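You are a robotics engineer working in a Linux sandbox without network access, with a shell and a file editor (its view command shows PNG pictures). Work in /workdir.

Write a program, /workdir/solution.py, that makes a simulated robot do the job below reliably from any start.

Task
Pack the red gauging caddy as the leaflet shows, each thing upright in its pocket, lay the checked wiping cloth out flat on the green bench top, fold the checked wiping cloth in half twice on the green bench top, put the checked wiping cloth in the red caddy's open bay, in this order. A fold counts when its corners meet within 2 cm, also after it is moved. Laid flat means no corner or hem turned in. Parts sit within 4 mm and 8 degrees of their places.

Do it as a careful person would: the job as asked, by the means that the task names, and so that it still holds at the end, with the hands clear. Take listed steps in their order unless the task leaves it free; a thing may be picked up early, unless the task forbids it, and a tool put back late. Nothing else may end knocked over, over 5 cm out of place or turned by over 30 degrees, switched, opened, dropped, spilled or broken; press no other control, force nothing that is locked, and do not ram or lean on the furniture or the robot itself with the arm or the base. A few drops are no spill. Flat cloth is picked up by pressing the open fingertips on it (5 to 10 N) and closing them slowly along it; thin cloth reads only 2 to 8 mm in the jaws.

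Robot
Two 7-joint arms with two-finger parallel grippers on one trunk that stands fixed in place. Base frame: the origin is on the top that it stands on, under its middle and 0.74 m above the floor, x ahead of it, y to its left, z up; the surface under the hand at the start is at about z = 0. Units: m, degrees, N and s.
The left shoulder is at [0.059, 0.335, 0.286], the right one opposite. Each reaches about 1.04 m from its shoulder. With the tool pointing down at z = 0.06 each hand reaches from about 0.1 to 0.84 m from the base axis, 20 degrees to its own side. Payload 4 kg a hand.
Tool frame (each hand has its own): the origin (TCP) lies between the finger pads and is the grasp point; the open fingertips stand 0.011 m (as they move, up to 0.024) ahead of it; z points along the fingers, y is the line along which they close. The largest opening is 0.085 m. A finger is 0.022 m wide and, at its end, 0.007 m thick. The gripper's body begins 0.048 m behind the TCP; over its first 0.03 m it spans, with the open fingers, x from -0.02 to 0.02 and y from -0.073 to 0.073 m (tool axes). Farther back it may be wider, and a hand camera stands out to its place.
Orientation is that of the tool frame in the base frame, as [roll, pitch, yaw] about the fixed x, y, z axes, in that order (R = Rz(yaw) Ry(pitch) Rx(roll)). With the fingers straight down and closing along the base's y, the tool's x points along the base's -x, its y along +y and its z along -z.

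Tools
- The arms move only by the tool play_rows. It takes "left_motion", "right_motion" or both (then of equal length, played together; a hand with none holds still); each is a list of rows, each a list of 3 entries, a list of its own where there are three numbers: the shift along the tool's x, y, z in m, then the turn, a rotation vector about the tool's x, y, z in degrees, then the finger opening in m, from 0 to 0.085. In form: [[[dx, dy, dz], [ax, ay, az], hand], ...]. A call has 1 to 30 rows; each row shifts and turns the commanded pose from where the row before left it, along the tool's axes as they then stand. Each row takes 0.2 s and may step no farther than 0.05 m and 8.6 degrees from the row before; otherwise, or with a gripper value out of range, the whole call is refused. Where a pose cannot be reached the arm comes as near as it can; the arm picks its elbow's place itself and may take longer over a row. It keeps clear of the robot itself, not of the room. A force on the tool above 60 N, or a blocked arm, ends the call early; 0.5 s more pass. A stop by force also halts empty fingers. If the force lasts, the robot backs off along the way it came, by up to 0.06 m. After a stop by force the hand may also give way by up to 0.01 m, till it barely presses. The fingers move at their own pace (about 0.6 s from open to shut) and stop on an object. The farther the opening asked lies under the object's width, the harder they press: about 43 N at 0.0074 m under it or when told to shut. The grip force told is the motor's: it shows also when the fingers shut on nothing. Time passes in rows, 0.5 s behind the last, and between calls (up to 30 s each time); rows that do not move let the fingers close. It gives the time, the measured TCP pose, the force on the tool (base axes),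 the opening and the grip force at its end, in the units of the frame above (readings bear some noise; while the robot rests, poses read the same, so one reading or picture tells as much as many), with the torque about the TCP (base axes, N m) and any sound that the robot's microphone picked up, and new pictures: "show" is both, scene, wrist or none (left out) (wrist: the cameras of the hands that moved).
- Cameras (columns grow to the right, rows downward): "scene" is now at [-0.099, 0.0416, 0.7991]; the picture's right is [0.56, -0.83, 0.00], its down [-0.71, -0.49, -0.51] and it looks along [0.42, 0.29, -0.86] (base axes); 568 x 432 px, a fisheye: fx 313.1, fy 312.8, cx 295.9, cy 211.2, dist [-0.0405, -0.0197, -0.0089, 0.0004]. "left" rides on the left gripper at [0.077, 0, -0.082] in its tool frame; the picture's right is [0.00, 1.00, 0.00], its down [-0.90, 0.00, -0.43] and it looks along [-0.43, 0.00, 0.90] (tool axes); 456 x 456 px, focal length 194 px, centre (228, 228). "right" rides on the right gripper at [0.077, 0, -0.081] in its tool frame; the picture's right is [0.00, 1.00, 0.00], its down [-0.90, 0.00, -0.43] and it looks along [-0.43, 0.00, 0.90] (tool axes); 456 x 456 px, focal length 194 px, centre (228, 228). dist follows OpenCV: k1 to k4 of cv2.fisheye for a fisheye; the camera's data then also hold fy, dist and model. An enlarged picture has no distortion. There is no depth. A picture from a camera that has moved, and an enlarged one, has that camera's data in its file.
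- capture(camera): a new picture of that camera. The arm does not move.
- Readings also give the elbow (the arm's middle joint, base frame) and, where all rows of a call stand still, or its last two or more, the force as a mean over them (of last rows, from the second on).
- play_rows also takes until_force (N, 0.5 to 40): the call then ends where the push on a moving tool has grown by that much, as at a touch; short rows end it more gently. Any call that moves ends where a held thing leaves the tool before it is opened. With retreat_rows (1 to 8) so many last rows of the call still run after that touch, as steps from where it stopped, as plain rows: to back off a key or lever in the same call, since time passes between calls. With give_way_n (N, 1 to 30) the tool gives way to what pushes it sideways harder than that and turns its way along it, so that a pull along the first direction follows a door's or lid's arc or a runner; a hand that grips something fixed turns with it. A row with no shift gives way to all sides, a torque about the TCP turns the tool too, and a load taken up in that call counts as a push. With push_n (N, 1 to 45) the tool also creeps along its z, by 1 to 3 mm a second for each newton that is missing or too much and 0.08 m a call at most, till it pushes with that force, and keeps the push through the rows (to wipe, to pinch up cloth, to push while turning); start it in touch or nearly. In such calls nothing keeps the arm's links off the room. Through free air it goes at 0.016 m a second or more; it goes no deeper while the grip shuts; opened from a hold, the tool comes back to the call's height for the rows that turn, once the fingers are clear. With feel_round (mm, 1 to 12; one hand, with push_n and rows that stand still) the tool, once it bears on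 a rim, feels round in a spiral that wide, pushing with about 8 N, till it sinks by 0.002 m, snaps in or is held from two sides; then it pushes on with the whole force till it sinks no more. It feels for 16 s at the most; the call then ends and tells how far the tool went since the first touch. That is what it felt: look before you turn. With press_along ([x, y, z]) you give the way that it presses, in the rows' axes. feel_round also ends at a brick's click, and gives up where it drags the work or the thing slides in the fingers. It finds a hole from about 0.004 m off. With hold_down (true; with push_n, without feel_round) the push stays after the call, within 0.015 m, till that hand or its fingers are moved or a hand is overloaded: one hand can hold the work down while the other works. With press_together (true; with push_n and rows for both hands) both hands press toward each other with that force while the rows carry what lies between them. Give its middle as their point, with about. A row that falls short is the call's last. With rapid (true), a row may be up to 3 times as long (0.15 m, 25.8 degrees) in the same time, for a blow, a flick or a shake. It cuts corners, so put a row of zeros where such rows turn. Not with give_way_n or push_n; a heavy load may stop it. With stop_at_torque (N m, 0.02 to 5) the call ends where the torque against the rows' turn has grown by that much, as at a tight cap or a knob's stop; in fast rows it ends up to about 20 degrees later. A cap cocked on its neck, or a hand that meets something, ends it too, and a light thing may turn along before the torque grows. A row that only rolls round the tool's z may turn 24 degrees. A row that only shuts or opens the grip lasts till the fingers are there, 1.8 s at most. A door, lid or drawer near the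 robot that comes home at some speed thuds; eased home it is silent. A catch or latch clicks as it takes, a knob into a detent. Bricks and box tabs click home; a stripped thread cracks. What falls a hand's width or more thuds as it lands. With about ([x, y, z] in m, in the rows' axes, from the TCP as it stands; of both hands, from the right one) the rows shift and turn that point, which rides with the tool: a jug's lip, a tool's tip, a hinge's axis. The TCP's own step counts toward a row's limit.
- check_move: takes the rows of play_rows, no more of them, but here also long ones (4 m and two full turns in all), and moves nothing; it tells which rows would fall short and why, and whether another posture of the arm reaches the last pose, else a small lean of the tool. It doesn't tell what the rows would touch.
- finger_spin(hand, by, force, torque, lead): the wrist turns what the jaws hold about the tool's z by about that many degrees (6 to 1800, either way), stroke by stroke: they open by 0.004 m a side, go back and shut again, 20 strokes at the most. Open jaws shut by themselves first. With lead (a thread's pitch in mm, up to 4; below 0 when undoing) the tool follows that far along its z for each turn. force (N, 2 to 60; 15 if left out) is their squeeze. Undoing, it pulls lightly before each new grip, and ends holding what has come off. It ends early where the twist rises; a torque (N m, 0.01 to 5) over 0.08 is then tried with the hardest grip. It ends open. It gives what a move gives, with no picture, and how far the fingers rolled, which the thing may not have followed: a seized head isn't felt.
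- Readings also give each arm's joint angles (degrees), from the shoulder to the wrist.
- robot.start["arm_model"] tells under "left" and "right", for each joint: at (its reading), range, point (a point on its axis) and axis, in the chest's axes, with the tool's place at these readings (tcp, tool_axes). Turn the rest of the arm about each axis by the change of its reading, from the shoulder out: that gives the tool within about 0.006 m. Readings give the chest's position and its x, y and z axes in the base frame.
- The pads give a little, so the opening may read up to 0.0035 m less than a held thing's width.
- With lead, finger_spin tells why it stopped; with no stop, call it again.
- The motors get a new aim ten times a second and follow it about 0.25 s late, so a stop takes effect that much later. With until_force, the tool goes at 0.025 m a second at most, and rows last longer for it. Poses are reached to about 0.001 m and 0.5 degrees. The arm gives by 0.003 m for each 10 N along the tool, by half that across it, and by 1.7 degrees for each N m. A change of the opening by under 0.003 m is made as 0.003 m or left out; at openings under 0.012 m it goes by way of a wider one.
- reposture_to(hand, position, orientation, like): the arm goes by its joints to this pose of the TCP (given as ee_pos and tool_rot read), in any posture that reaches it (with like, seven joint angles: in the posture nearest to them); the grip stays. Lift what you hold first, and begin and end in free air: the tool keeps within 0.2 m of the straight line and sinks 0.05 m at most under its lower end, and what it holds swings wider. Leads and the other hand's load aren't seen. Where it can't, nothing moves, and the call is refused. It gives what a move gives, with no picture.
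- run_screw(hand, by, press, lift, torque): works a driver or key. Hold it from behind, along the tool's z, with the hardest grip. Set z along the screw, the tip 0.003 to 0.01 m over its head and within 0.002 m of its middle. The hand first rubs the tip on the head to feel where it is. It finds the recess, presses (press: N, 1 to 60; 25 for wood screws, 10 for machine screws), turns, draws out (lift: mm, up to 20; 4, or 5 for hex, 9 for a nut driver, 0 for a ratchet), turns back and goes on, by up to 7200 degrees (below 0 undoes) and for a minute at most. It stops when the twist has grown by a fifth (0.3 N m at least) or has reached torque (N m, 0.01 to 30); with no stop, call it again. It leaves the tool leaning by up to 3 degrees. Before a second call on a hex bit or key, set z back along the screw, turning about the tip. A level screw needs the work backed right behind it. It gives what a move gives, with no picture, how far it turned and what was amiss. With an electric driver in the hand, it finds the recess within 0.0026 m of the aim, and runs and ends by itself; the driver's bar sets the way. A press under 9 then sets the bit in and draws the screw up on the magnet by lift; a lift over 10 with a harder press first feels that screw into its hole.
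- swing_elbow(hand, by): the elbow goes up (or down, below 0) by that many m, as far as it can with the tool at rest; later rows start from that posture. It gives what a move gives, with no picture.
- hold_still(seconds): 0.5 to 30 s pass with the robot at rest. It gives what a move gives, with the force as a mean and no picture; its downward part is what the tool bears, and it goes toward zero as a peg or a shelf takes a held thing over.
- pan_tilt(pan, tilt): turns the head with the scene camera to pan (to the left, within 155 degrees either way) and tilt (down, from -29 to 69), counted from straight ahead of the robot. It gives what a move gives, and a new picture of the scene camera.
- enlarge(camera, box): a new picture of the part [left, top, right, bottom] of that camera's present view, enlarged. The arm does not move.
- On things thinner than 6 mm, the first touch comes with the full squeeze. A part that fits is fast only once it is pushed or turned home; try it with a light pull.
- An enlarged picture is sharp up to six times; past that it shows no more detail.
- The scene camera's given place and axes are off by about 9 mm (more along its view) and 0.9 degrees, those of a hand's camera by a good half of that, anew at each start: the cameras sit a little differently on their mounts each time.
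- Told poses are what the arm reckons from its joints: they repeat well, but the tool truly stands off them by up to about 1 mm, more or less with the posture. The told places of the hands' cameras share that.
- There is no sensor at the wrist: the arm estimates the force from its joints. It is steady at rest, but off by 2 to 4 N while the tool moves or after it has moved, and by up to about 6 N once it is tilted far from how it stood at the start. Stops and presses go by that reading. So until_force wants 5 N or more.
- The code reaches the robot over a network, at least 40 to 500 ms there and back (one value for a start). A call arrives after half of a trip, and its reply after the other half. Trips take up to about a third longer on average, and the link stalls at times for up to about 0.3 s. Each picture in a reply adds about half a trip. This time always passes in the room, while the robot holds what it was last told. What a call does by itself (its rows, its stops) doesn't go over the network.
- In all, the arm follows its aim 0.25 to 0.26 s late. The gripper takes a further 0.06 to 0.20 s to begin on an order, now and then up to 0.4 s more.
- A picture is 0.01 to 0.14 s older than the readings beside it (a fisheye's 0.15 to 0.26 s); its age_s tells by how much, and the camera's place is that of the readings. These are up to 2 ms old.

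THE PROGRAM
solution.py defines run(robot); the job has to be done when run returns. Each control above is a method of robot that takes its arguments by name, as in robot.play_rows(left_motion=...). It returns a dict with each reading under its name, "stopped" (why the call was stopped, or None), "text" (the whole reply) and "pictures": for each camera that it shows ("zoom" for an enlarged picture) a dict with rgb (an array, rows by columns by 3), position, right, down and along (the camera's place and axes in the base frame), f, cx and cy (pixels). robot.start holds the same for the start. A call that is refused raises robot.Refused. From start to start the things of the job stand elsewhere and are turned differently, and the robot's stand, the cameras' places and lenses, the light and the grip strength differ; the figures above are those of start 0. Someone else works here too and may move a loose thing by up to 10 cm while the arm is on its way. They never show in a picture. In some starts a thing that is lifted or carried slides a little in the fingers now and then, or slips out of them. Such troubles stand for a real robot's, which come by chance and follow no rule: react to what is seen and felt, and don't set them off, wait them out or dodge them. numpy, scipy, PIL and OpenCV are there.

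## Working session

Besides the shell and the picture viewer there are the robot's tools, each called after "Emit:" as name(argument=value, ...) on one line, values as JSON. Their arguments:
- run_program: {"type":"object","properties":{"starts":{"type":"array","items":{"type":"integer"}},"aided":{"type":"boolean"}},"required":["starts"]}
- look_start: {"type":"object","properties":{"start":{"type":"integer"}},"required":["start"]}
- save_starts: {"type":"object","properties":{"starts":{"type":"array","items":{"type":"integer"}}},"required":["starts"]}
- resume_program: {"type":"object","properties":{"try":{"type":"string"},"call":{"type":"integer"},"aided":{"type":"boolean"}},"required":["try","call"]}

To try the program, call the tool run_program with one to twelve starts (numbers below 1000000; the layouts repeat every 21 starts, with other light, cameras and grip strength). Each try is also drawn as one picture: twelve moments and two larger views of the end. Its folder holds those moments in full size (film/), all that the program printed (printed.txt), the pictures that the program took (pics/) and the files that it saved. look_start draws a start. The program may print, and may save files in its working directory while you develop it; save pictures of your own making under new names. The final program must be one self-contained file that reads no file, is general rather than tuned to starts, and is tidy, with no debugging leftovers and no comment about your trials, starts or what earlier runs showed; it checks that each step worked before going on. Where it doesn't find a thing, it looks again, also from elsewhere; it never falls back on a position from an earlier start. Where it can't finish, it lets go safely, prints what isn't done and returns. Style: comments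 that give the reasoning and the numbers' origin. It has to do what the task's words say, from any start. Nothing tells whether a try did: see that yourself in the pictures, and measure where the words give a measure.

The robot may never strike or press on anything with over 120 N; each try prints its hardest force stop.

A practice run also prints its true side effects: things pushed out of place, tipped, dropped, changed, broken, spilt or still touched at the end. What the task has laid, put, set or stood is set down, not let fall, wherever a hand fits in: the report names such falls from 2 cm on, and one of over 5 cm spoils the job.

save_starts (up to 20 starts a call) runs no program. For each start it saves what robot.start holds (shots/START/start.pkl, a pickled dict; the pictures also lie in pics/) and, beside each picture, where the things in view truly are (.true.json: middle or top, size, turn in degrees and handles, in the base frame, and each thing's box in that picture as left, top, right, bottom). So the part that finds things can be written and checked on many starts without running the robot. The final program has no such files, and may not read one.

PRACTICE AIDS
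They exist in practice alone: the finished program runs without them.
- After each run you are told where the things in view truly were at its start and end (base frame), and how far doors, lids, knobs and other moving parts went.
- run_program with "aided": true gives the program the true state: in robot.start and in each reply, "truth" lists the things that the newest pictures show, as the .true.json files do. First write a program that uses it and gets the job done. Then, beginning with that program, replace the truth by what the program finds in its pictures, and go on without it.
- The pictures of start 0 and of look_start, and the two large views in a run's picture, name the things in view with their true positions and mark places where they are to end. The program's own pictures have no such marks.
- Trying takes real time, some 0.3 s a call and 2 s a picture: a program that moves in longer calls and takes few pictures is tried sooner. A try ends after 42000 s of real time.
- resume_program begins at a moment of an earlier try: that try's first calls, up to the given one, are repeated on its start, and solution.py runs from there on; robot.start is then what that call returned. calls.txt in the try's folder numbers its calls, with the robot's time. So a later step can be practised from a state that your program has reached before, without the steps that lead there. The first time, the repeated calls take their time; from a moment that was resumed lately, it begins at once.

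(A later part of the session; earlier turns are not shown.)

```bash
cd /workdir && cat src/p4*.py src/p5*.py
```

```text
# ---------------------------------------------------------------- seeing the cloth

# The cloth is a square with eight checks to a side. Of two opposite hems one runs
# along the outer edge of a blue stripe, whose middle lies STRIPE from it.
SIDE, CHECK, STRIPE = 0.316, 0.0395, 0.0065
CORNERS = np.array([[1, 1, 0], [-1, 1, 0], [-1, -1, 0], [1, -1, 0]])
# Its outline when flat, folded once and folded twice.
SHEET, STRIP, PACKET = (SIDE, SIDE), (SIDE, 0.163), (0.163, 0.163)


def mirrored(vectors, along):
    """Level vectors mirrored about a direction."""
    normal = left_of(along)
    return vectors - 2 * np.multiply.outer(vectors @ normal, normal)


def match_checks(view, guess, points, sides, face=1):
    """Where a part of the cloth lies, by its checks, and how well they agree (up to 1).
    The points count from a corner or a hem's middle; face is -1 for the back."""
    wave = np.cos(2 * np.pi * (points[:, :2] + sides * STRIPE) / CHECK).sum(1)

    def score(place):
        warm = view.read(view.warm, place.world(points * [1, face, 1]))
        return -np.corrcoef(wave, warm)[0, 1] if warm.std() > 0 else 0.0

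    # A wider search could lock on to the next check.
    shifts = np.arange(-0.012, 0.013, 0.006)
    starts = [guess.moved(change) for change in itertools.product(shifts, shifts, (-6, 0, 6))]
    return climb(score, max(starts, key=score), 0.003, 0.0003)


@dataclass
class Flap:
    """A corner that is turned in: where its tip lies and where it belongs, and at
    both places the directions of its longer and its shorter hem."""
    tip: np.ndarray
    hems: np.ndarray
    home: np.ndarray
    home_hems: np.ndarray
    outward: np.ndarray  # square to its crease
    large: bool          # whether it takes in most of a hem and is too wide to wipe open

    @property
    def reach(self):
        return length(self.home - self.tip)


class ClothView(TopView):
    """A view of the cloth from above. Its outline is traced only where it borders
    on the bench top: the floor and the leaflet are too like it in colour."""

    def __init__(self, picture, centre, room, half=0.3, cell=0.001):
        super().__init__(picture, centre, half, cell, height=0.003)
        self.bench_top = room.bench
        box = block(CADDY_SIZE) + 0.003 * np.sign(block(CADDY_SIZE))
        hidden = self.silhouette(room.caddy.world(box)) | self.grown(self.silhouette(room.leaflet.world(LEAFLET)), 0.02)
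        for side in (-1, 1):
            finger = block((0.03, 0.036, 0.05)) + [0, side * 0.056, -0.035] - CAMERA_AT
            hidden |= self.silhouette(self.eye + finger @ picture.carrier.T)
        # Where a bright picture clips the bench's green, its red is still under the cloth's.
        # So it is on the thin rims of the blue checks, whose blue clips first.
        red, green, blue = np.moveaxis(cv2.GaussianBlur(self.rgb, (0, 0), 1.0), -1, 0)
        lit = self.seen & (self.warm < 0.15) & (self.light > -1.3)
        self.top = lit & np.where(green > 249, red < 248, (self.green > 0.065) & (blue < 250))
        self.top &= (green <= 249) | self.opened(self.top, 0.006)
        plain = lit & ~self.top & ~hidden
        plain &= self.grid @ room.bench.v < room.bench.edge - 0.003
        self.blue = -self.warm
        self.mask = np.zeros_like(plain)
        # The cloth is the patch with stripes, which make its blueness vary.
        for blob in self.blobs(self.opened(self.closed(plain, 0.003), 0.008), 0.004):
            inside = cv2.fillPoly(np.zeros(plain.shape, np.uint8), [blob.astype(np.int32)], 1) > 0
            if self.blue[inside].std() > 0.04:
                self.mask = ndimage.binary_fill_holes(self.closed(plain & self.grown(inside, 0.008), 0.014))
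                break
        self.area = self.mask.sum() * cell ** 2
        self.outline = flat(self.grid[self.mask & self.grown(self.top & ~self.mask, 2 * cell)])
        self.middle = flat(self.grid[self.mask].mean(0)) if self.area else None

    def bench_edge(self):
        """Where the green ends toward the free edge, in this view, or None."""
        bench, steps = self.bench_top, np.arange(-0.03, 0.03, self.cell)
        middle = self.grid.mean((0, 1)) @ bench.u
        lines = np.array([bench.at(middle + u, bench.edge) + np.outer(steps, bench.v)
                          for u in np.arange(-0.2, 0.2, 0.005)])
        green = self.read(self.top, lines)
        clean = (self.read(self.seen, lines).min(1) > 0.5) & (green[:, :8].min(1) > 0.5) & (green[:, -8:].max(1) < 0.5)
        return bench.edge + steps[0] + np.median(green[clean].sum(1) - 0.5) * self.cell if clean.sum() > 10 else None

    def beyond(self, place, size):
        """How far each point of the outline lies outside a rectangle."""
        return (abs(place.local(self.outline))[:, :2] - np.array(size) / 2).max(1)

    def rectangle(self, size, yaws):
        """The rectangle that holds the whole outline and has most of it on its sides."""
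        def score(place):
            out = self.beyond(place, size)
            return np.mean(1 / (1 + (out / 0.003) ** 2) - np.clip(out - 0.003, 0, 0.03) * 100)

        starts = []
        for yaw in yaws:
            local = (self.outline @ yawed(yaw))[:, :2]
            ends = np.array([local.min(0) + np.array(size) / 2, local.max(0) - np.array(size) / 2])
            starts += [Place(yawed(yaw) @ [x, y, 0], yaw) for x in ends[:, 0] for y in ends[:, 1]]
        return climb(score, max(starts, key=score), 0.004, 0.0005)[0]

    def sheet(self):
        """Where the cloth would lie if it were flat. Wrinkles draw it together, so
        the square is centred on it where it nearly spans the square."""
        place = self.rectangle(SHEET, self.bench_top.yaw + np.arange(-25, 65, 3))
        low, high = np.percentile(place.local(self.outline), (0.3, 99.7), axis=0)
        return Place(place.world(np.where(high - low > SIDE - 0.04, (low + high) / 2, 0)), place.yaw)

    def shortfalls(self, place, size):
        """How far the cloth stays from each corner of a rectangle, less what the
        corner juts over the bench's edge."""
        cloth, corners = flat(self.grid[self.mask]), place.world(CORNERS * [*size, 0] / 2)
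        jutting = np.maximum(corners @ self.bench_top.v - self.bench_top.edge + 0.003, 0)
        return np.array([np.linalg.norm(cloth - corner, axis=1).min() for corner in corners]) - jutting

    def fills(self, place, size):
        """Whether the cloth has this rectangle's shape, to within the 0.02 that a fold allows."""
        return self.shortfalls(place, size).max() < 0.022 and np.percentile(self.beyond(place, size), 98) < 0.012

    def turned_in(self, sheet, side):
        """The sheet's outward direction nearest to `side`, and three points on the
        cloth's edge there, each with what the cloth lacks of its full width."""
        outward = towards(sheet.yaw + 90 * round((bearing(side) - sheet.yaw) / 90))
        out, along, _ = Place(sheet.at, bearing(outward)).local(self.grid[self.mask]).T
        edges = {station: out[abs(along - station) < 0.012].max(initial=0) for station in (-0.11, 0, 0.11)}
        return outward, [(sheet.at + left_of(outward) * station + outward * edge, SIDE - edge + out.min())
                         for station, edge in edges.items()]

    def blue_sides(self, sheet):
        """For the sheet's x and y, 1 if the hem on the plus side is the blue one, else -1."""
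        local, sides = sheet.local(self.outline), []
        depths = 0.002 + np.arange(20) * CHECK / 20
        for axis in np.eye(3)[:2]:
            on_hem = abs(local @ axis) > SIDE / 2 - 0.015
            inward = -np.outer(np.sign(local[on_hem] @ axis), depths)
            blue = self.read(self.blue, sheet.world(local[on_hem, None] + inward[..., None] * axis))
            sides.append(1 if (blue * np.sin(2 * np.pi * inward / CHECK)).sum() < 0 else -1)
        return np.array(sides)

    def flaps(self, sheet):
        """The corners that are turned in. Each lies mirrored about the crease that
        cuts it off the sheet's square, and its own checks then tell exactly where."""
        sides, found = self.blue_sides(sheet), []
        ends = flat(cv2.approxPolyDP(hull(self.outline[:, :2] * 1000), 6, True)[:, 0]) / 1000
        edges = np.linspace(ends, np.roll(ends, 1, 0), 12)[1:-1]
        for corner in CORNERS[self.shortfalls(sheet, SHEET) > 0.022]:
            home = sheet.world(corner * SIDE / 2)
            crease = edges[:, np.linalg.norm(edges - home, axis=2).min(0).argmin()]
            on, along = crease[0], unit(crease[-1] - crease[0])
            outward = left_of(along) * np.sign((home - on) @ left_of(along))
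            hems = np.array(sorted(np.diag(-corner)[:2], key=lambda hem: abs(yawed(sheet.yaw) @ hem @ outward)))
            depth = (home - on) @ outward
            large = depth > max(0.075, 0.75 * SIDE * abs(yawed(sheet.yaw) @ hems[0] @ outward))
            # A small flap bulges, which keeps its tip 0.012 nearer to the crease.
            tip = Place(home - outward * (2 * depth - 0.012 * (not large)) + UP * 0.006,
                        bearing(mirrored(towards(sheet.yaw), along)))
            points = patch((0.004, 0.1), (0.004, 0.1), 0, 24) * -corner
            points = points[(Place(home, sheet.yaw).world(points) - on) @ outward > 0.015]
            if len(points) > 60:
                better, agreement = match_checks(self, tip, points, sides, -1)
                tip = better if agreement > 0.5 else tip
            found.append(Flap(flat(tip.at), (hems * [1, -1, 1]) @ yawed(tip.yaw).T,
                              home, hems @ yawed(sheet.yaw).T, outward, large))
        return sorted(found, key=lambda flap: (not flap.large, -flap.reach))


# ---------------------------------------------------------------- laying the cloth flat

def fingers_at(point, rot, opening=0.0):
    """The TCP that puts the fingertips at a point, their lower edge at its height.
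    They are 0.022 wide."""
    return point - rot[:, 2] * fingertip(opening) + UP * 0.011 * abs(rot[2, 0])


def heading_across(point, line, wish=180):
    """The left hand's heading with the jaws closing along a line; of the two,
    the one whose last joint stands nearer to `wish`."""
    return min((bearing(line) - 90, bearing(line) + 90), key=lambda h: abs(wrist_turn("left", point, h) - wish))


ONE_RIDGE = (0.0012, 0.0045)  # what the jaws read on one pinched-up layer


class Spreader(Worker):
    """Finds the cloth and lays it flat, with the left hand: the right one reaches
    only the cloth's nearest hem."""

    turned = None  # the large flap that was laid back last

    def spot_at(self, beyond, inside, height=0.0):
        """A point that far beyond the caddy and that far inside the bench's free edge."""
        bench = self.room.bench
        return bench.at(self.room.caddy.at @ bench.u + CADDY_SIZE[0] / 2 + beyond, bench.edge - inside, height)

    def look_down(self, centre, turn=0):
        """A view from 0.4 above. The picture's short way lies along the bench, and
        its free part's middle is 0.043 beside the camera's aim."""
        rig, heading = self.rig, self.room.bench.yaw + 195 + turn
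        turn = wrist_turn("left", centre, heading)
        self.travel("left", *self.viewpoint("left", centre + towards(heading) * 0.043, 0.4, turn), OPEN)
        return ClothView(rig.look_closely("left", rig.look("left"), centre + rings((0.24, 0))), centre, self.room)

    def see_cloth(self, centre):
        """A view with the cloth in its middle. Where it is not near the expected
        place, the hand turns, and then searches the bench's free side."""
        places = [centre, centre] + [self.spot_at(beyond, 0.2) for beyond in (0.2, 0.4, -0.45)]
        for centre, turn in zip(places, (0, -40, 0, 0, 0)):
            view = self.look_down(centre, turn)
            if view.area and length(view.middle - centre) > 0.05:
                view = self.look_down(view.middle)
            if len(view.outline) > 200:
                self.room.bench.note_edge(view.bench_edge())
                return view
        raise GiveUp("the cloth was not found")

    def land(self, hand, point, rot, opening):
        """Set the open fingertips down on the cloth until they bear with 5 N."""
        if not self.travel(hand, fingers_at(flat(point) + UP * 0.05, rot, opening), rot, opening):
            raise GiveUp("the cloth is out of the %s hand's reach" % hand)
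        self.rig.move(hand, [(fingers_at(flat(point) + UP * 0.009, rot, opening), rot, None)])
        self.rig.move(hand, [(fingers_at(flat(point) - UP * 0.006, rot, opening), rot, None)], until_force=5.0)

    def pinch(self, hand, point, rot, opening):
        """Press the fingertips on the cloth and shut them slowly; gives what they read."""
        self.land(hand, point, rot, opening)
        self.rig.jaws(hand, [opening, *np.arange(opening, 0.011, -0.009), 0], push_n=6,
                      press_along=(rot.T @ -UP).tolist())
        return self.rig.width(hand)

    def unpinch(self, hand):
        """Cloth clings to jaws that open by less than 0.035."""
        self.rig.jaws(hand, [0.04] * 3)
        self.rig.move(hand, [(self.rig.pose(hand)[0] + UP * 0.05, None, None)], step=0.015)

    def slide(self, point, line, legs, opening=OPEN):
        """Press both fingertips on the cloth, along a line, and take it through
        legs of a place and a turn. It clings to the pads more than to the bench."""
        heading = heading_across(point, line, 180 - legs[-1][1] / 2)
        self.land("left", point, attitude(heading), opening)
        height = self.rig.pose("left")[0][2]
        self.rig.move("left", [(flat(place) + UP * height, attitude(heading + turn), None) for place, turn in legs],
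                      step=0.01, turn=5, push_n=7)
        self.rig.rise("left", height + 0.055)

    def smooth(self, point, outward, opening, lean=0.0):
        """One fingertip pins the cloth while the other wipes outward as the jaws open;
        a lean puts the load on the first. The hand turns round if its camera needs room."""
        rig = self.rig
        heading = heading_across(point, outward, wrist_turn("left", point, heading_and_lean(rig.pose("left")[1])[0]))
        rots = np.array([attitude(heading + turn, -outward * lean) for turn in (0, 180)])
        gaps = self.room.clearance([point + outward * opening / 2 + UP * 0.02] * 2, rots, hand_balls(opening), low=True)
        rot = rots[np.minimum(gaps, 0.008).argmax()]
        self.land("left", point + outward * 0.006, rot, 0.012)
        level = rig.pose("left")[0][2] - fingertip(0.012)
        way = [(flat(point) + outward * width / 2 + UP * (level + fingertip(width)), rot, width)
               for width in np.linspace(0.012, opening, 9)[1:]]
        rig.move("left", way + way[-1:], push_n=5)
        rig.rise("left", way[-1][0][2] + 0.04)

    def turn_back(self, flap, attempt):
        """Pinch a large flap up by its tip and lay it back where it belongs. So near
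        the tip, with one finger just off its long hem, the layer under it stays."""
        rig = self.rig
        along, across, opening = ((0.012, 0.014, 0.032), (0.012, 0.012, 0.03), (0.014, 0.016, 0.036))[attempt % 3]
        (long, short), (home_long, home_short) = flap.hems, flap.home_hems
        point = flap.tip + long * along + short * across
        turn = wrap(bearing(home_long) - bearing(long))
        heading = heading_across(point, short, 180 - turn / 2)
        self.pinch("left", point, attitude(heading), opening)
        rig.move("left", [(point + UP * 0.06 + unit(flap.home - flap.tip) * 0.012 + long * 0.005, None, None)], step=0.02)
        if not ONE_RIDGE[0] < rig.width("left") < ONE_RIDGE[1]:
            rig.move("left", [(point + UP * 0.03, None, None)], step=0.02)
            return self.unpinch("left")
        # A low arc, with the long hem a little slack, that ends 0.03 too far across
        # it: a taut or upright hem would stay turned in as a narrow strip.
        goal = flap.home + home_long * (along + 0.006) + home_short * (across + opening / 2 - 0.03)
        way = []
        for share in np.linspace(0.2, 1, 9):
            gone = (1 - np.cos(np.pi * share)) / 2
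            height = 0.325 * length(flap.home - point) * abs(np.sin(np.pi * share)) ** 0.8 + 0.002 + 0.006 * gone
            rot = attitude(heading + turn * share)
            way.append((fingers_at(point + (goal - point) * gone + UP * height, rot), rot, None))
        rig.move("left", way, step=0.02)
        self.unpinch("left")
        self.smooth(goal + home_short * 0.04, -home_short, 0.07)

    def brush_out(self, flap, attempt):
        """Brush a small flap open with the shut fingers, which pass just over the flat
        cloth, from on the flap; or else lower, and from behind its tip."""
        outward = flap.outward
        start, height = flap.tip - outward * 0.015, 0.0055
        if attempt == 0:
            start, height = flap.tip + unit(flap.hems.sum(0)) * 0.02 + outward * max(0, flap.reach / 2 - 0.065), 0.008
        rot = attitude(heading_across(start, outward))
        begin, end = (fingers_at(point + UP * height, rot) for point in (start, flap.tip + outward * (flap.reach + 0.012)))
        self.travel("left", begin + UP * 0.04, rot, 0.0)
        self.rig.move("left", [(begin, rot, None)])
        self.rig.move("left", [(end, rot, None), (end + UP * 0.04, rot, None)], step=0.015)

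    def plough(self, outward, edge):
        """Wipe open a hem that is turned in, from its narrow end on. The strip is about
        as wide as what the cloth lacks, and the fingers come down just inside it."""
        for point, lack in sorted(edge, key=lambda station: station[1]):
            self.smooth(point - outward * (max(lack, 0.02) + 0.02), outward, OPEN, lean=2.5)

    def spread(self):
        """Open the turned-in corners, the largest first, at a spot with room all round.
        A large one drags the cloth by some 0.06 as it opens, so it starts farther off."""
        centre, yaw, pinched, brushed = self.spot_at(0.234, 0.19), self.room.bench.yaw + 22, 0, 0
        for attempt in range(14):
            view = self.see_cloth(centre)
            sheet = view.sheet()
            flaps, centre = view.flaps(sheet), sheet.at
            large = any(flap.large for flap in flaps)
            outward, edge = view.turned_in(sheet, -self.turned.home_hems[1]) if self.turned else (None, [])
            # In its middle a flat cloth lacks up to 0.009, as it is not quite square.
            hem_in = any(lack > 0.013 for _, lack in edge[1:2])
            if not flaps and not hem_in:
                break
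            spot = self.spot_at(0.234, 0.19) if large else self.spot_at(0.224, 0.23)
            # The fingers press along the diagonal without flaps.
            line = left_of(unit(flaps[0].home - sheet.at)) if flaps else outward
            if large and (attempt == 0 or length(sheet.at - spot) > 0.02 or abs(yaw - sheet.yaw) > 6):
                # The cloth lags in a turn. It ends with the crease's pointed end ahead,
                # which lays that corner low; a curled one would keep the hem turned in.
                turn = yaw - sheet.yaw + np.clip(0.4 * (yaw - sheet.yaw), -6, 6)
                ahead = yawed(yaw - sheet.yaw) @ flaps[0].home_hems[0]
                self.slide(sheet.at, line, [(spot - ahead * 0.04, turn), (spot, turn)])
                centre = spot
            elif length(sheet.at - spot) > 0.04:
                self.slide(sheet.at, line, [(spot, 0)])
                centre = spot
            elif large:
                self.turn_back(flaps[0], pinched)
                pinched, self.turned = pinched + 1, flaps[0]
            elif hem_in:
                self.plough(outward, edge)
            else:
                self.brush_out(flaps[0], brushed)
                brushed += 1
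        else:
            raise GiveUp("the cloth does not lie flat")
        if pinched:
            # The crease has left wrinkles at its pointed end; a short tow draws them out.
            pointed = self.turned.home + self.turned.home_hems[0] * SIDE
            corner = min(sheet.world(CORNERS * SIDE / 2), key=lambda corner: length(corner - pointed))
            outward = unit(corner - sheet.at)
            self.slide(corner - outward * 0.056, left_of(outward), [(corner - outward * 0.031, 0)], 0.04)
            view = self.see_cloth(sheet.at)
        return view
```

```bash
cd /workdir && cat src/p6*.py src/p9*.py; cat x3.py; cat devc.py
```

```text
# ---------------------------------------------------------------- folding and stowing

# The first fold: the pinches' way as pairs of how far they are across the bench
# and how high. The cloth hangs free from 0.155 on.
HANGING = ((-0.01, 0.04), (-0.06, 0.11), (-0.11, 0.155), (-0.135, 0.155))
# Laying it down, with a third figure for how far the hands have rolled over with it.
LAYING = ((-0.135, 0.143), (-0.085, 0.133), (-0.04, 0.11, 0.4), (0, 0.07, 0.8), (0.028, 0.033, 1), (0.04, 0.016, 1))
LEAVING = ((0.052, 0.036, 0.8), (0.04, 0.05))
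# The pinched ridge stays standing; a pass of the open fingers lays it over.
BRUSHING = ((0.028, 0.009), (0.08, 0.009), (0.08, 0.06))
ROLL = {"left": 35, "right": 18}
HEM_INSET = {"left": 0.0125, "right": 0.021}
MID_SHIFT = {"left": -0.002, "right": -0.002}
# Lifting a gripped edge off the bench: its way inward, its height, and the tool's
# pitch. The tool stands up early, so that the edge's free ends drape backward.
PAGE_RISE = ((0.005, 0.016, 45), (0.02, 0.03, 85), (0.045, 0.045, 115), (0.08, 0.072, 122), (0.108, 0.1, 120))
HANG_RISE = ((0.002, 0.018, 45), (0.01, 0.038, 80), (0.028, 0.06, 90), (0.055, 0.087, 90), (0.09, 0.112, 90),
             (0.115, 0.16, 90), (0.1, 0.22, 90))
# Into the bay: how far the fingertips are toward its outer wall from its middle, and how high.
STOWING = ((0.174, 0.22), (0.164, 0.185), (0.104, 0.165), (0.044, 0.125), (-0.008, 0.07), (-0.052, 0.016))
PAGE_GRIP, PAGE_TWIST, STOW_GRIP = 0.05, 15, 0.018


class Folder(Spreader):
    """Folds the flat cloth twice and lays it in the bay."""

    def place_sheet(self, view):
        """Slide the flat cloth until the right hand reaches the middle of its near hem.
        The fingers lead by 0.07: a flat cloth that is turned on the spot rucks up."""
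        bench, goal = self.room.bench, self.spot_at(0.073, 0.216)
        for _ in range(7):
            sheet = view.sheet()
            if not view.fills(sheet, SHEET):
                view = self.spread()
                continue
            turn = np.clip(sheet.yaw - bench.yaw, 3, 20) + bench.yaw - sheet.yaw
            shift = goal + towards(sheet.yaw + turn) * SIDE / 2 - sheet.at
            if abs(shift @ bench.u) < 0.008 and abs(shift @ bench.v) < 0.014 and abs(turn) < 5:
                return view, sheet
            lead = unit(shift) * 0.07
            self.slide(sheet.at + lead, left_of(lead), [(sheet.at + shift + yawed(turn) @ lead, 1.6 * turn)])
            view = self.see_cloth(sheet.at + shift)
        raise GiveUp("the cloth could not be laid flat within reach of both hands")

    def pinch_hem(self, hand, sheet, sides, rot):
        """Pinch up the middle of the far hem (left hand) or the near one (right), and
        give that place, or None. The hand's camera finds it by the checks, to 0.001."""
        rig, end = self.rig, 1 if hand == "left" else -1
        middle = Place(sheet.world([end * SIDE / 2, 0, 0.002]), sheet.yaw)
        checks = patch((-0.004 * end, -0.055 * end), (-CHECK, CHECK), 0, 20)
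        for _ in range(2):
            self.travel(hand, fingers_at(middle.at, rot) - rot[:, 2] * 0.12, rot, OPEN)
            view = TopView(rig.look_closely(hand, rig.look(hand), middle.world(checks * 1.3)), middle.at, 0.1, 0.0005)
            better, agreement = match_checks(view, middle, checks, sides)
            middle = better if agreement > 0.5 else middle
            point = flat(middle.world([-end * HEM_INSET[hand], MID_SHIFT[hand], 0]))
            if 0.0017 < self.pinch(hand, point, rot, 0.038) < 0.006:
                return point
            self.undo_pinch(hand)
        return None

    def undo_pinch(self, hand):
        """Opening while they press, the fingertips draw the ridge flat again."""
        rot = self.rig.pose(hand)[1]
        self.rig.jaws(hand, np.arange(0.012, 0.05, 0.009), push_n=6, press_along=(rot.T @ -UP).tolist())
        self.rig.move(hand, [(self.rig.pose(hand)[0] + UP * 0.05, None, None)], step=0.015)

    def hem_attitudes(self, yaw, lean):
        """Both hands lean toward the robot, to reach; their cameras are on the far side."""
        return [attitude(yaw + 180, -towards(yaw) * angle) for angle in (18, lean)]

    def pinch_hems(self, view):
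        """Both hands' pinches: their places, and how far the right hand leans."""
        for _ in range(3):
            view, sheet = self.place_sheet(view)
            near = sheet.world([0.016 - SIDE / 2, 0, 0])
            lean = next((angle for angle in range(38, 48) for rot in self.hem_attitudes(sheet.yaw, angle)[1:]
                         if in_reach("right", fingers_at(near, rot), rot)), 48)
            left_rot, right_rot = self.hem_attitudes(sheet.yaw, lean)
            sides = view.blue_sides(sheet)
            far = self.pinch_hem("left", sheet, sides, left_rot)
            if far is not None:
                near = self.pinch_hem("right", sheet, sides, right_rot)
                if near is not None:
                    return far, near, lean
                self.undo_pinch("left")
                self.park("right")
            view = self.see_cloth(sheet.at)
        raise GiveUp("the cloth could not be pinched for its first fold")

    def fold_once(self, view):
        """Pinch the middles of two opposite hems, lift until the halves hang side by
        side, and lay them down sideways. They then match by their own weight."""
        rig, bench = self.rig, self.room.bench
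        far, near, lean = self.pinch_hems(view)
        span, yaw = length(far - near) - 0.002, bearing(far - near)
        spot, spot_yaw = self.spot_at(0.085, 0.225), bench.yaw + 10

        def go(stations, step, opening, shares=itertools.repeat(1)):
            ways = {hand: [] for hand in HANDS}
            for (across, height, *rolled), share in zip(stations, shares):
                point = near + (spot - near) * share + towards(spot_yaw + 90) * across + UP * height
                heading = yaw + (spot_yaw - yaw) * share
                rots = self.hem_attitudes(heading, lean + (44 - lean) * share + 3 * sum(rolled))
                for hand, rot, out in zip(HANDS, rots, (span, 0)):
                    rot = tilted(towards(heading + 90) * ROLL[hand] * sum(rolled)) @ rot
                    ways[hand].append((fingers_at(point + towards(heading) * out, rot), rot, opening))
            rig.play(rig.rows(ways, step, 8))

        go(HANGING, 0.02, 0.0, shares=(0, 0.5, 1, 1))
        go(LAYING, 0.012, 0.0)
        go(LAYING[-1:] * 4, 0.02, 0.04)
        go(LEAVING, 0.015, 0.04)
        go(BRUSHING, 0.012, 0.04)
        self.park("right")
        return self.see_cloth(Place(spot, spot_yaw).world([0.14, -0.035, 0])), spot_yaw

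    def slide_to_edge(self, view, size, yaw, goal):
        """Slide and turn the folded cloth, which lies at about that yaw, to a place
        at the bench's edge. It turns while it is still 0.05 inside."""
        bench = self.room.bench
        for _ in range(5):
            place = view.rectangle(size, yaw + np.arange(-15, 16, 3))
            if not view.fills(place, size):
                raise GiveUp("the cloth's fold is not neat")
            turn, shift = wrap(goal.yaw - place.yaw), goal.at - place.at
            # Every slide shifts the layers a little, so the limits are wide.
            if abs(turn) < 8 and -0.005 < shift @ bench.v < 0.004 and abs(shift @ bench.u) < 0.02:
                return place
            legs = [(goal.at, turn)]
            if abs(turn) > 20:
                # The packet swings on by 2 degrees as it goes over the edge.
                turn -= 2 * (size == PACKET)
                legs = [(goal.at - bench.v * 0.05 + bench.u * 0.025 * (size == STRIP), turn), (goal.at, turn)]
            self.slide(place.at, towards(place.yaw), legs)
            view, yaw = self.see_cloth(goal.at), goal.yaw
        raise GiveUp("the cloth could not be slid to the bench's edge")

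    def on_edge(self, point, inward):
        """Where the fingertips belong on a line across the bench's edge: so far
        outside that the lower finger, 0.022 wide, just misses the bench."""
        bench = self.room.bench
        clear = bench.edge + 0.0005 + 0.011 * abs(inward @ bench.u)
        return point + inward * (clear - point @ bench.v) / (inward @ bench.v)

    def grip_overhang(self, point, inward, pitch, opening):
        """Take all layers by their faces where they jut over the bench's edge, with the
        tool nearly level. Gives the tool's heading, or None if it holds nothing."""
        rig, heading = self.rig, heading_across(point, inward)
        rot = attitude(heading, inward * (pitch - 90))
        grip = fingers_at(point, rot)
        outside = grip - inward * 0.035
        self.travel("left", outside + UP * 0.1, rot, opening)
        rig.move("left", [(outside + UP * height, rot, None) for height in (0.05, 0, -0.004)])
        rig.move("left", [(grip - UP * 0.004, rot, None)], step=0.02)
        rig.move("left", [(grip - UP * 0.002, rot, 0.04), (grip, rot, 0.02)] + [(grip, rot, 0.0)] * 4)
        if 0.001 < rig.width("left") < 0.015:
            return heading
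        rig.move("left", [(grip, rot, opening)] * 3 + [(outside, rot, None), (outside + UP * 0.1, rot, None)], step=0.02)
        return None

    def fold_again(self, view, yaw):
        """Slide the strip's far end over the bench's edge, take it there, and turn it
        like a page until its corners lie on those of the other end."""
        rig, bench = self.rig, self.room.bench
        # 0.025 of overhang stands out stiffly; from 0.03 on it droops. The lower
        # layer juts out 0.007 farther than the upper one.
        goal = Place(self.spot_at(0.179, SIDE / 2 - 0.018), bench.yaw + 90)
        for _ in range(3):
            strip = self.slide_to_edge(view, STRIP, yaw, goal)
            inward, spine = -towards(strip.yaw), towards(strip.yaw + 90)
            lying = strip.world([0.005 - SIDE / 2, 0.004 - STRIP[1] / 2 + PAGE_GRIP, 0])
            start = self.on_edge(lying, inward)
            heading = self.grip_overhang(start + UP * 0.002, inward, 15, 0.06)
            if heading is not None:
                break
            view, yaw = self.see_cloth(goal.at), goal.yaw
        else:
            raise GiveUp("the cloth could not be gripped for its second fold")
        # The jaws hold what lies beyond their tips, and that much they stop short.
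        end = lying - spine * 0.003 - inward * (SIDE - length(start - lying) + 0.004)
        radius = length(end - start) / 2
        arc = [(radius * (1 + np.sin(angle)), 0.92 * radius * np.cos(angle) + 0.004 + 0.014 * np.sin(angle), 120)
               for angle in np.radians(np.arange(0, 91, 15))]
        way = []
        for gone, height, pitch in list(PAGE_RISE) + arc:
            # On the way the edge is twisted, so that its longer free part trails.
            twist = PAGE_TWIST * np.clip(min(gone / 0.03, (2 * radius - gone) / 0.08), 0, 1)
            rot = attitude(heading + twist, inward * (pitch - 90))
            way.append((fingers_at(start + unit(end - start) * gone + UP * height, rot), rot, None))
        rig.move("left", way, step=0.015)
        point, rot = rig.pose("left")
        back = point - rot[:, 2] * 0.045
        rig.move("left", [(point, rot, 0.038)] * 3 + [(back, rot, None), (back + UP * 0.04, rot, None)], step=0.015)
        return self.see_cloth(strip.world([-SIDE / 4, 0, 0])), strip.yaw

    def stow(self, view, yaw):
        """Take the packet by its four long hems, so that its layers cannot shift, let
        it hang, and draw it in over the bay's outer wall, which keeps it flat."""
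        rig, bench, caddy = self.rig, self.room.bench, self.room.caddy
        goal = Place(self.spot_at(0.154, PACKET[0] / 2 - 0.023), bench.yaw + 180)
        for _ in range(3):
            packet = self.slide_to_edge(view, PACKET, yaw, goal)
            inward = towards(packet.yaw + 90)
            start = self.on_edge(packet.world([-STOW_GRIP, 0, 0]), inward)
            heading = self.grip_overhang(start + UP * 0.004, inward, 12, 0.065)
            if heading is not None:
                break
            view, yaw = self.see_cloth(goal.at), goal.yaw
        else:
            raise GiveUp("the folded cloth could not be gripped")
        way = []
        for gone, height, pitch in HANG_RISE:
            rot = attitude(heading, inward * (pitch - 90))
            way.append((fingers_at(start + inward * gone + UP * height, rot), rot, None))
        rig.move("left", way, step=0.015)
        heading += wrap(caddy.yaw + 180 - packet.yaw)
        bay, outward = caddy.world(BAY_MIDDLE), towards(caddy.yaw + 90)
        tips = [bay + bench.u * STOW_GRIP + outward * out + UP * height for out, height in STOWING]
        rots = [attitude(heading, lean_to_reach("left", tip + UP * fingertip(0))) for tip in tips]
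        way = [(fingers_at(tip, rot), rot, None) for tip, rot in zip(tips, rots)]
        rig.move("left", [(way[0][0] + bench.u * 0.11 - outward * 0.03, rots[0], None)] + way[:2], step=0.025)
        rig.move("left", way[2:], step=0.013)
        # As the jaws open the hand gives way, so that the inner finger stays put.
        point, rot = rig.pose("left")
        free = point + UP * 0.003 + outward * 0.016
        rig.move("left", [(point + outward * 0.007, rot, 0.018)] + [(free, rot, 0.036)] * 3
                 + [(free + UP * 0.08, rot, None)], step=0.012)

    def is_stowed(self):
        """Whether cloth covers a packet's worth of the bay's red floor, and none of its rim."""
        rig, caddy = self.rig, self.room.caddy
        bay = caddy.world(BAY_MIDDLE)
        self.travel("left", *self.viewpoint("left", bay, 0.33), OPEN)
        view = TopView(rig.look_closely("left", rig.look("left"), bay + rings((0.15, 0))), bay, 0.2, 0.001, 0.015)
        cloth = view.seen & (view.warm < 0.12) & (view.green > -0.08) & (view.green < 0.065) & (view.light > -0.8)
        floor = caddy.world(BAY_MIDDLE + patch((-0.095, 0.095), (-0.095, 0.095), 0.015, 40))
        rim = caddy.world(BAY_MIDDLE + np.vstack([patch((-0.1, 0.1), (0.1, 0.1), CADDY_SIZE[2], 20)]
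                                                 + [patch((x, x), (-0.08, 0.1), CADDY_SIZE[2], 20) for x in (-0.1, 0.1)]))
        return view.read(cloth, floor).mean() * 0.19 ** 2 > 0.8 * (SIDE / 2) ** 2 and view.read(cloth, rim).mean() < 0.2


# ---------------------------------------------------------------- the job

class Job(Packer, Folder):
    """The task's steps in their order; each is checked before the next begins."""

    def __init__(self, rig):
        super().__init__(rig)
        self.to_do = ["pack the caddy", "lay the cloth flat", "fold the cloth twice", "put the cloth in the bay"]

    def do(self):
        self.get_bearings()
        self.pack()
        self.to_do.pop(0)
        self.park("right")
        view = self.spread()
        self.to_do.pop(0)
        view, yaw = self.fold_again(*self.fold_once(view))
        self.to_do.pop(0)
        self.stow(view, yaw)
        if not self.is_stowed():
            raise GiveUp("the folded cloth does not lie flat in the bay")
        self.to_do.pop(0)

    def finish(self):
        """Set down whatever a hand still holds, and take both hands away."""
        rig = self.rig
        if self.held:
            thing, grip = self.held
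            self.set_down(thing, grip, grip.on(thing))
        pinching = [hand for hand in HANDS if rig.asked[hand] == 0 and rig.width(hand) > 0.001]
        for hand in pinching:
            point = rig.pose(hand)[0]
            rig.move(hand, [(flat(point) + UP * min(point[2], 0.045), None, None)], step=0.02, until_force=6.0)
        for hand in pinching:
            self.unpinch(hand)
        if self.room and self.room.caddy:
            for hand in HANDS:
                self.park(hand)


def run(robot):
    job = Job(Rig(robot))
    for part in (job.do, job.finish):
        try:
            part()
        except Exception as trouble:  # whatever it is, the hands must still let go
            print("Stopped: %s." % trouble)
    print("Not done: %s." % "; ".join(job.to_do) if job.to_do else "The job is done.")
import dataclasses
def run(robot):
    v = ticket(12, 'x36')
    log('VAR', v, ['even', 'wedge', 'whole', 'whole'][v % 4])
    tb, sl = Spreader.turn_back, Spreader.slide
    if v % 4 < 2:
        Spreader.turn_back = lambda s, f, a: tb(s, dataclasses.replace(f, home=f.home + f.home_hems[1] * (.055 if v % 4 == 0 else .03)), a)
    if v % 4 == 1:
        def slide(s, p, line, legs, *a):
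            if len(legs) == 2 and not DEV.get('slid'): DEV['slid'] = 1; legs = [(legs[1][0] + (legs[1][0] - legs[0][0]) * .8, legs[0][1]), legs[1]]
            return sl(s, p, line, legs, *a)
        Spreader.slide = slide
    after(Spreader, 'plough', lambda r, s, o, e: cl('ploughed ' + mm([x for _, x in e])))
    after(Spreader, 'smooth', lambda r, s, p, *a, **k: cl('smoothed ' + uvz(p)))
    rig = DEV['rig'] = Rig(Spy(robot)); w = DEV['worker'] = Job(rig)
    if v % 4 < 2: w.pack = lambda: w.survey(first=True)
    for part in (w.do, w.finish):
        try: part()
        except GiveUp as e: log('GIVEUP', e)
        except Exception: log(traceback.format_exc())
    log('TODO', w.to_do, 'real', time.time() - T0)
# ---- cloth hooks
def C(): return np.array(DEV['cloth']['own_corners']) if 'cloth' in DEV else np.zeros((4, 3))
def uvz(p): return ','.join('%.0f' % (k * 1000) for k in np.asarray(p) @ BM.T)
def cl(tag):
    c = C(); t = DEV.get('cloth', {}); D = np.linalg.norm(c[:, None] - c[None], axis=2) * 1000
    if D.max() < 90: s = 'SPREAD %.0f (01 %.0f 02 %.0f 03 %.0f 12 %.0f 13 %.0f 23 %.0f)' % (D.max(), D[0, 1], D[0, 2], D[0, 3], D[1, 2], D[1, 3], D[2, 3])
    elif max(D[0, 3], D[1, 2]) < 90:
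        e = unit(flat(c[0] + c[3] - c[1] - c[2])); d = left_of(e); s = 'PAIRS 2-1 %.0f,%.0f 3-0 %.0f,%.0f len %.0f' % (*(np.array([e, d]) @ (c[2] - c[1]) * 1000), *(np.array([e, d]) @ (c[3] - c[0]) * 1000), length(c[0] + c[3] - c[1] - c[2]) * 500)
    else: s = ''
    log('  CL', tag, s, ' '.join(uvz(p) for p in c), 'open', t.get('lies_open'), 'top', t.get('top_z'))
def after(owner, name, post, pre=None):
    f = getattr(owner, name)
    @functools.wraps(f)
    def g(*a, **k):
        if pre: pre(*a, **k)
        r = f(*a, **k); post(r, *a, **k); return r
    setattr(owner, name, g)
def tagged(owner, *names):
    for name in names: after(owner, name, lambda *a, **k: None, lambda *a, name=name, **k: (DEV.__setitem__('tag', name), log('==', name)))
tagged(Spreader, 'spread'); tagged(Folder, 'fold_once', 'fold_again', 'stow')
after(Spreader, 'see_cloth', lambda v, s, c: (log('see #%d' % DEV['n'], 'area %.2f' % (v.area / SIDE ** 2), 'mid', uvz(v.middle), 'edge %.1f' % (s.room.bench.edge * 1000), 'byaw %.1f' % s.room.bench.yaw,
      'edge err %.1f' % (((s.room.bench.at(v.middle @ s.room.bench.u, s.room.bench.edge) @ BM.T)[1] - .289) * 1000)), cl('seen')))
def rect_log(p, v, size, yaws):
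    if size != SHEET: log('  rect', uvz(p.at), 'yaw %.1f' % (p.yaw - 45), 'true in rect', ' '.join('%.0f,%.0f' % tuple(q[:2] * 1000) for q in p.local(C())))
after(ClothView, 'rectangle', rect_log)
after(ClothView, 'sheet', lambda p, v: log('  sheet', uvz(p.at), 'yaw %.1f' % (p.yaw - 45), 'true in sheet', ' '.join('%.0f,%.0f' % tuple(q[:2] * 1000) for q in p.local(C()))))
after(ClothView, 'fills', lambda r, v, p, size: log('  fills', r, mm(v.shortfalls(p, size)), 'beyond %.1f' % (np.percentile(v.beyond(p, size), 98) * 1000)))
after(ClothView, 'flaps', lambda r, v, p: log('  flaps', ['reach %.0f err %s' % (f.reach * 1000, mm(min((flat(f.tip - c) for c in C()), key=length)[:2])) for f in r]))
after(Spreader, 'pinch', lambda r, s, h, p, rot, w: log('  pinch', h, uvz(p), 'w %.1f' % (r * 1000)))
after(Spreader, 'slide', lambda r, s, p, line, legs, *a: log('  slide', uvz(p), [(uvz(q), round(float(t))) for q, t in legs]))
after(Spreader, 'turn_back', lambda *a: cl('turned')); after(Spreader, 'brush_out', lambda *a: cl('brushed'))
def hem_log(r, s, hand, sheet, sides, rot):
    if r is None: return log('  hem', hand, 'FAILED')
    r = [r]
    c = DEV['c0']; a, b = sorted(c, key=lambda q: q @ towards(sheet.yaw) * (1 if hand == 'left' else -1))[2:]
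    log('  hem', hand, 'sides', sides, 'pinch - true middle', mm(((r[0] - (a + b) / 2) @ yawed(sheet.yaw))[:2]), 'hem len %.0f' % (length(a - b) * 1000), np.round(s.rig.last[hand + '_joint angles']))
after(Folder, 'pinch_hem', hem_log, lambda *a: DEV.__setitem__('c0', C()))
after(Folder, 'grip_overhang', lambda r, s, p, *a: (log('  overhang', uvz(p), 'w %.1f' % (s.rig.width('left') * 1000), r is not None, 'F', np.array(s.rig.last['left_ft_force']) @ BM.T, 'tip', uvz(s.rig.pose('left')[0] + s.rig.pose('left')[1][:, 2] * .024)), cl('gripped')))
after(Folder, 'is_stowed', lambda r, s: (log('stowed', r), cl('END')))
_play = Rig.play
def play(self, rows, **k):
    w = DEV.get('worker'); ends = {}
    if w and DEV.get('tag') in ('spread', 'fold_once', 'fold_again', 'stow'):
        for hand, rs in rows.items():
            p, R = self.pose(hand); worst = (1, None)
            for sh, tu, op in rs:
                p = p + R @ sh; R = R @ Rotation.from_rotvec(tu, degrees=True).as_matrix(); b = hand_balls(op); m = p + b[:, :3] @ R.T
                room = w.room; gaps = {'leaflet': room.leaflet_gap(m)}
                if DEV['tag'] != 'stow': gaps['caddy'] = box_gap(m, room.caddy, CADDY_SIZE[0] / 2, CADDY_SIZE[1] / 2, CADDY_SIZE[2])
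                for t in room.things: gaps[t.kind.name] = t.gap(m)
                for n, g in gaps.items():
                    if (g - b[:, 3]).min() < worst[0]: worst = ((g - b[:, 3]).min(), n)
            ends[hand] = p
            if worst[0] < .01: log('   NEAR', hand, worst[1], '%.0f' % (worst[0] * 1000))
    r = _play(self, rows, **k)
    if len(rows) == 2:
        cl('both')
        for hand in rows:
            e = self.pose(hand)[0] - ends[hand]
            if length(e) > .003: log('   SHORT2', hand, mm(e), np.round(self.last[hand + '_joint angles']), r)
    return r
Rig.play = play
def spy(points):
    rig = DEV['rig']
    if 'wide' not in DEV: DEV['wide'] = rig.look('scene')
    rig.look_closely('scene', DEV['wide'], points)
trace(None, 'calibrate', 'locate_caddy'); trace(Packer, 'plan', 'take', 'put_in', 'is_seated')
_c = Packer.confirm
def confirm(self, thing, grip):
    e = truth_err(thing); r = _c(self, thing, grip); log('confirm', r, 'err before', mm(e), 'after', mm(truth_err(thing))); return r
Packer.confirm = confirm
_s = Worker.survey
def survey(self, **k):
    _s(self, **k); log('survey', [(t.kind.name[-6:], mm(truth_err(t))) for t in self.room.things if not t.packed], 'missing', [k.name for k in self.missing()], show(self.room.leaflet))
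Worker.survey = survey
_p = Packer.put_in
def put_in(self, grip, step):
    log('  held w %.1f' % (self.rig.width(grip.hand) * 1000), 'aim', mm(grip.pose(self.seat(step), grip.putting)[0])); return _p(self, grip, step)
Packer.put_in = put_in
after(Rig, 'untwist', lambda r, s, h, p, rot: log('   untwist', h, DEV['q'], '>', np.round(s.last[h + '_joint angles']), s.is_at(h, p, .01)), lambda s, h, *a: DEV.__setitem__('q', np.round(s.last[h + '_joint angles'])))
# ---- recovery hooks
def true_of(thing):
    T = [t for t in DEV.get('now', []) if t['name'] == thing.kind.name]
    c = thing.place.world(thing.kind.laid(UP * thing.kind.upright.height / 2))
    if not T: return 'no truth'
    t = min(T, key=lambda t: length(c - t['centre'])); return 'err %s tilt %s yaw %s' % (mm(c - t['centre']), t['tilt'], t['yaw'])
def name_of(k): return k.name + ('/F%d' % FALLEN[k.upright].index(k) if k.fallen else '')
_seen = Spy.seen
def seen(s, r):
    if r.get('truth'): DEV['now'] = r['truth']
    _seen(s, r)
Spy.seen = seen
def strays_log(r, s, view, kind):
    if view.cell < .0007: log('   strays #%d' % DEV['n'], ' | '.join('%s %.3f y%.0f' % (name_of(t.kind)[-6:], sh, wrap(t.place.yaw)) for sh, t in sorted(r, key=lambda x: -x[0])[:4]))
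after(Worker, 'strays', strays_log)
after(Worker, 'examine', lambda r, s, kind, p: log('examine', kind.name, mm(p), r, *((name_of(s.room.things[-1].kind), show(s.room.things[-1].place), true_of(s.room.things[-1])) if r else ())))
after(Packer, 'set_down', lambda r, s, thing, grip, goal: log('set_down', mm(goal[0]), 'heading %.0f lean %.0f' % (heading_and_lean(goal[1])[0], length(heading_and_lean(goal[1])[1])), np.round(s.rig.last[grip.hand + '_joint angles'])))
trace(Packer, 'stand_up')
def pinch_pictures(r, s, hand, p, rot, w):
    if DEV.get('tag') == 'fold_once':
        s.rig.look_closely(hand, s.rig.look(hand), flat(p) + rings((0.11, 0))); cl('pinched %s #%d tip %s' % (hand, DEV['n'], uvz(s.rig.pose(hand)[0] + s.rig.pose(hand)[1][:, 2] * .024)))
after(Spreader, 'pinch', pinch_pictures)
def drops(todo, seed):
    rng = np.random.default_rng(seed); _take = Packer.take
    def take(self, thing, grip):
        r = _take(self, thing, grip); mode = todo.pop(thing.kind, None) if r else None
        if mode is None: return r
        rig, hand = self.rig, grip.hand; point, rot = rig.pose(hand); balls = np.vstack([grip.loaded_balls(thing), hand_balls(OPEN)])
        for _ in range(300):
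            way = rng.uniform(0, 360) if mode == 'any' else thing.place.yaw + 180 * rng.integers(2) + 90 * (mode == 'side')
            turned = tilted(towards(way) * (72 if mode == 'side' else 58)) @ rot; at = point + flat(rng.normal(0, .04, 3))
            low = at - UP * ((at + balls[:, :3] @ turned.T)[:, 2] - balls[:, 3]).min() + UP * .015
            W = [(at + UP * .04, rot, None), (at + UP * .04, turned, None), (low, turned, None)]
            if (self.room.clearance([w[0] for w in W], np.array([w[1] for w in W]), balls, but=thing).min() > .012 and 40 < wrist_turn(hand, at, heading_and_lean(turned)[0]) < 320
                    and length(heading_and_lean(turned)[1]) < 80 and all(in_reach(hand, w[0], w[1]) for w in W) and rig.can_follow(hand, W)):
                rig.move(hand, W); rig.jaws(hand, [OPEN] * 4); rig.move(hand, [(low + UP * .12, turned, None), (at + UP * .06, rot, 0.0)]); rig.jaws(hand, [0.0] * 2)
                log('DROPPED', thing.kind.name, mode, 'top toward %.0f' % wrap(way + 0), mm(low)); return True
        log('NO DROP'); return r
    Packer.take = take
```

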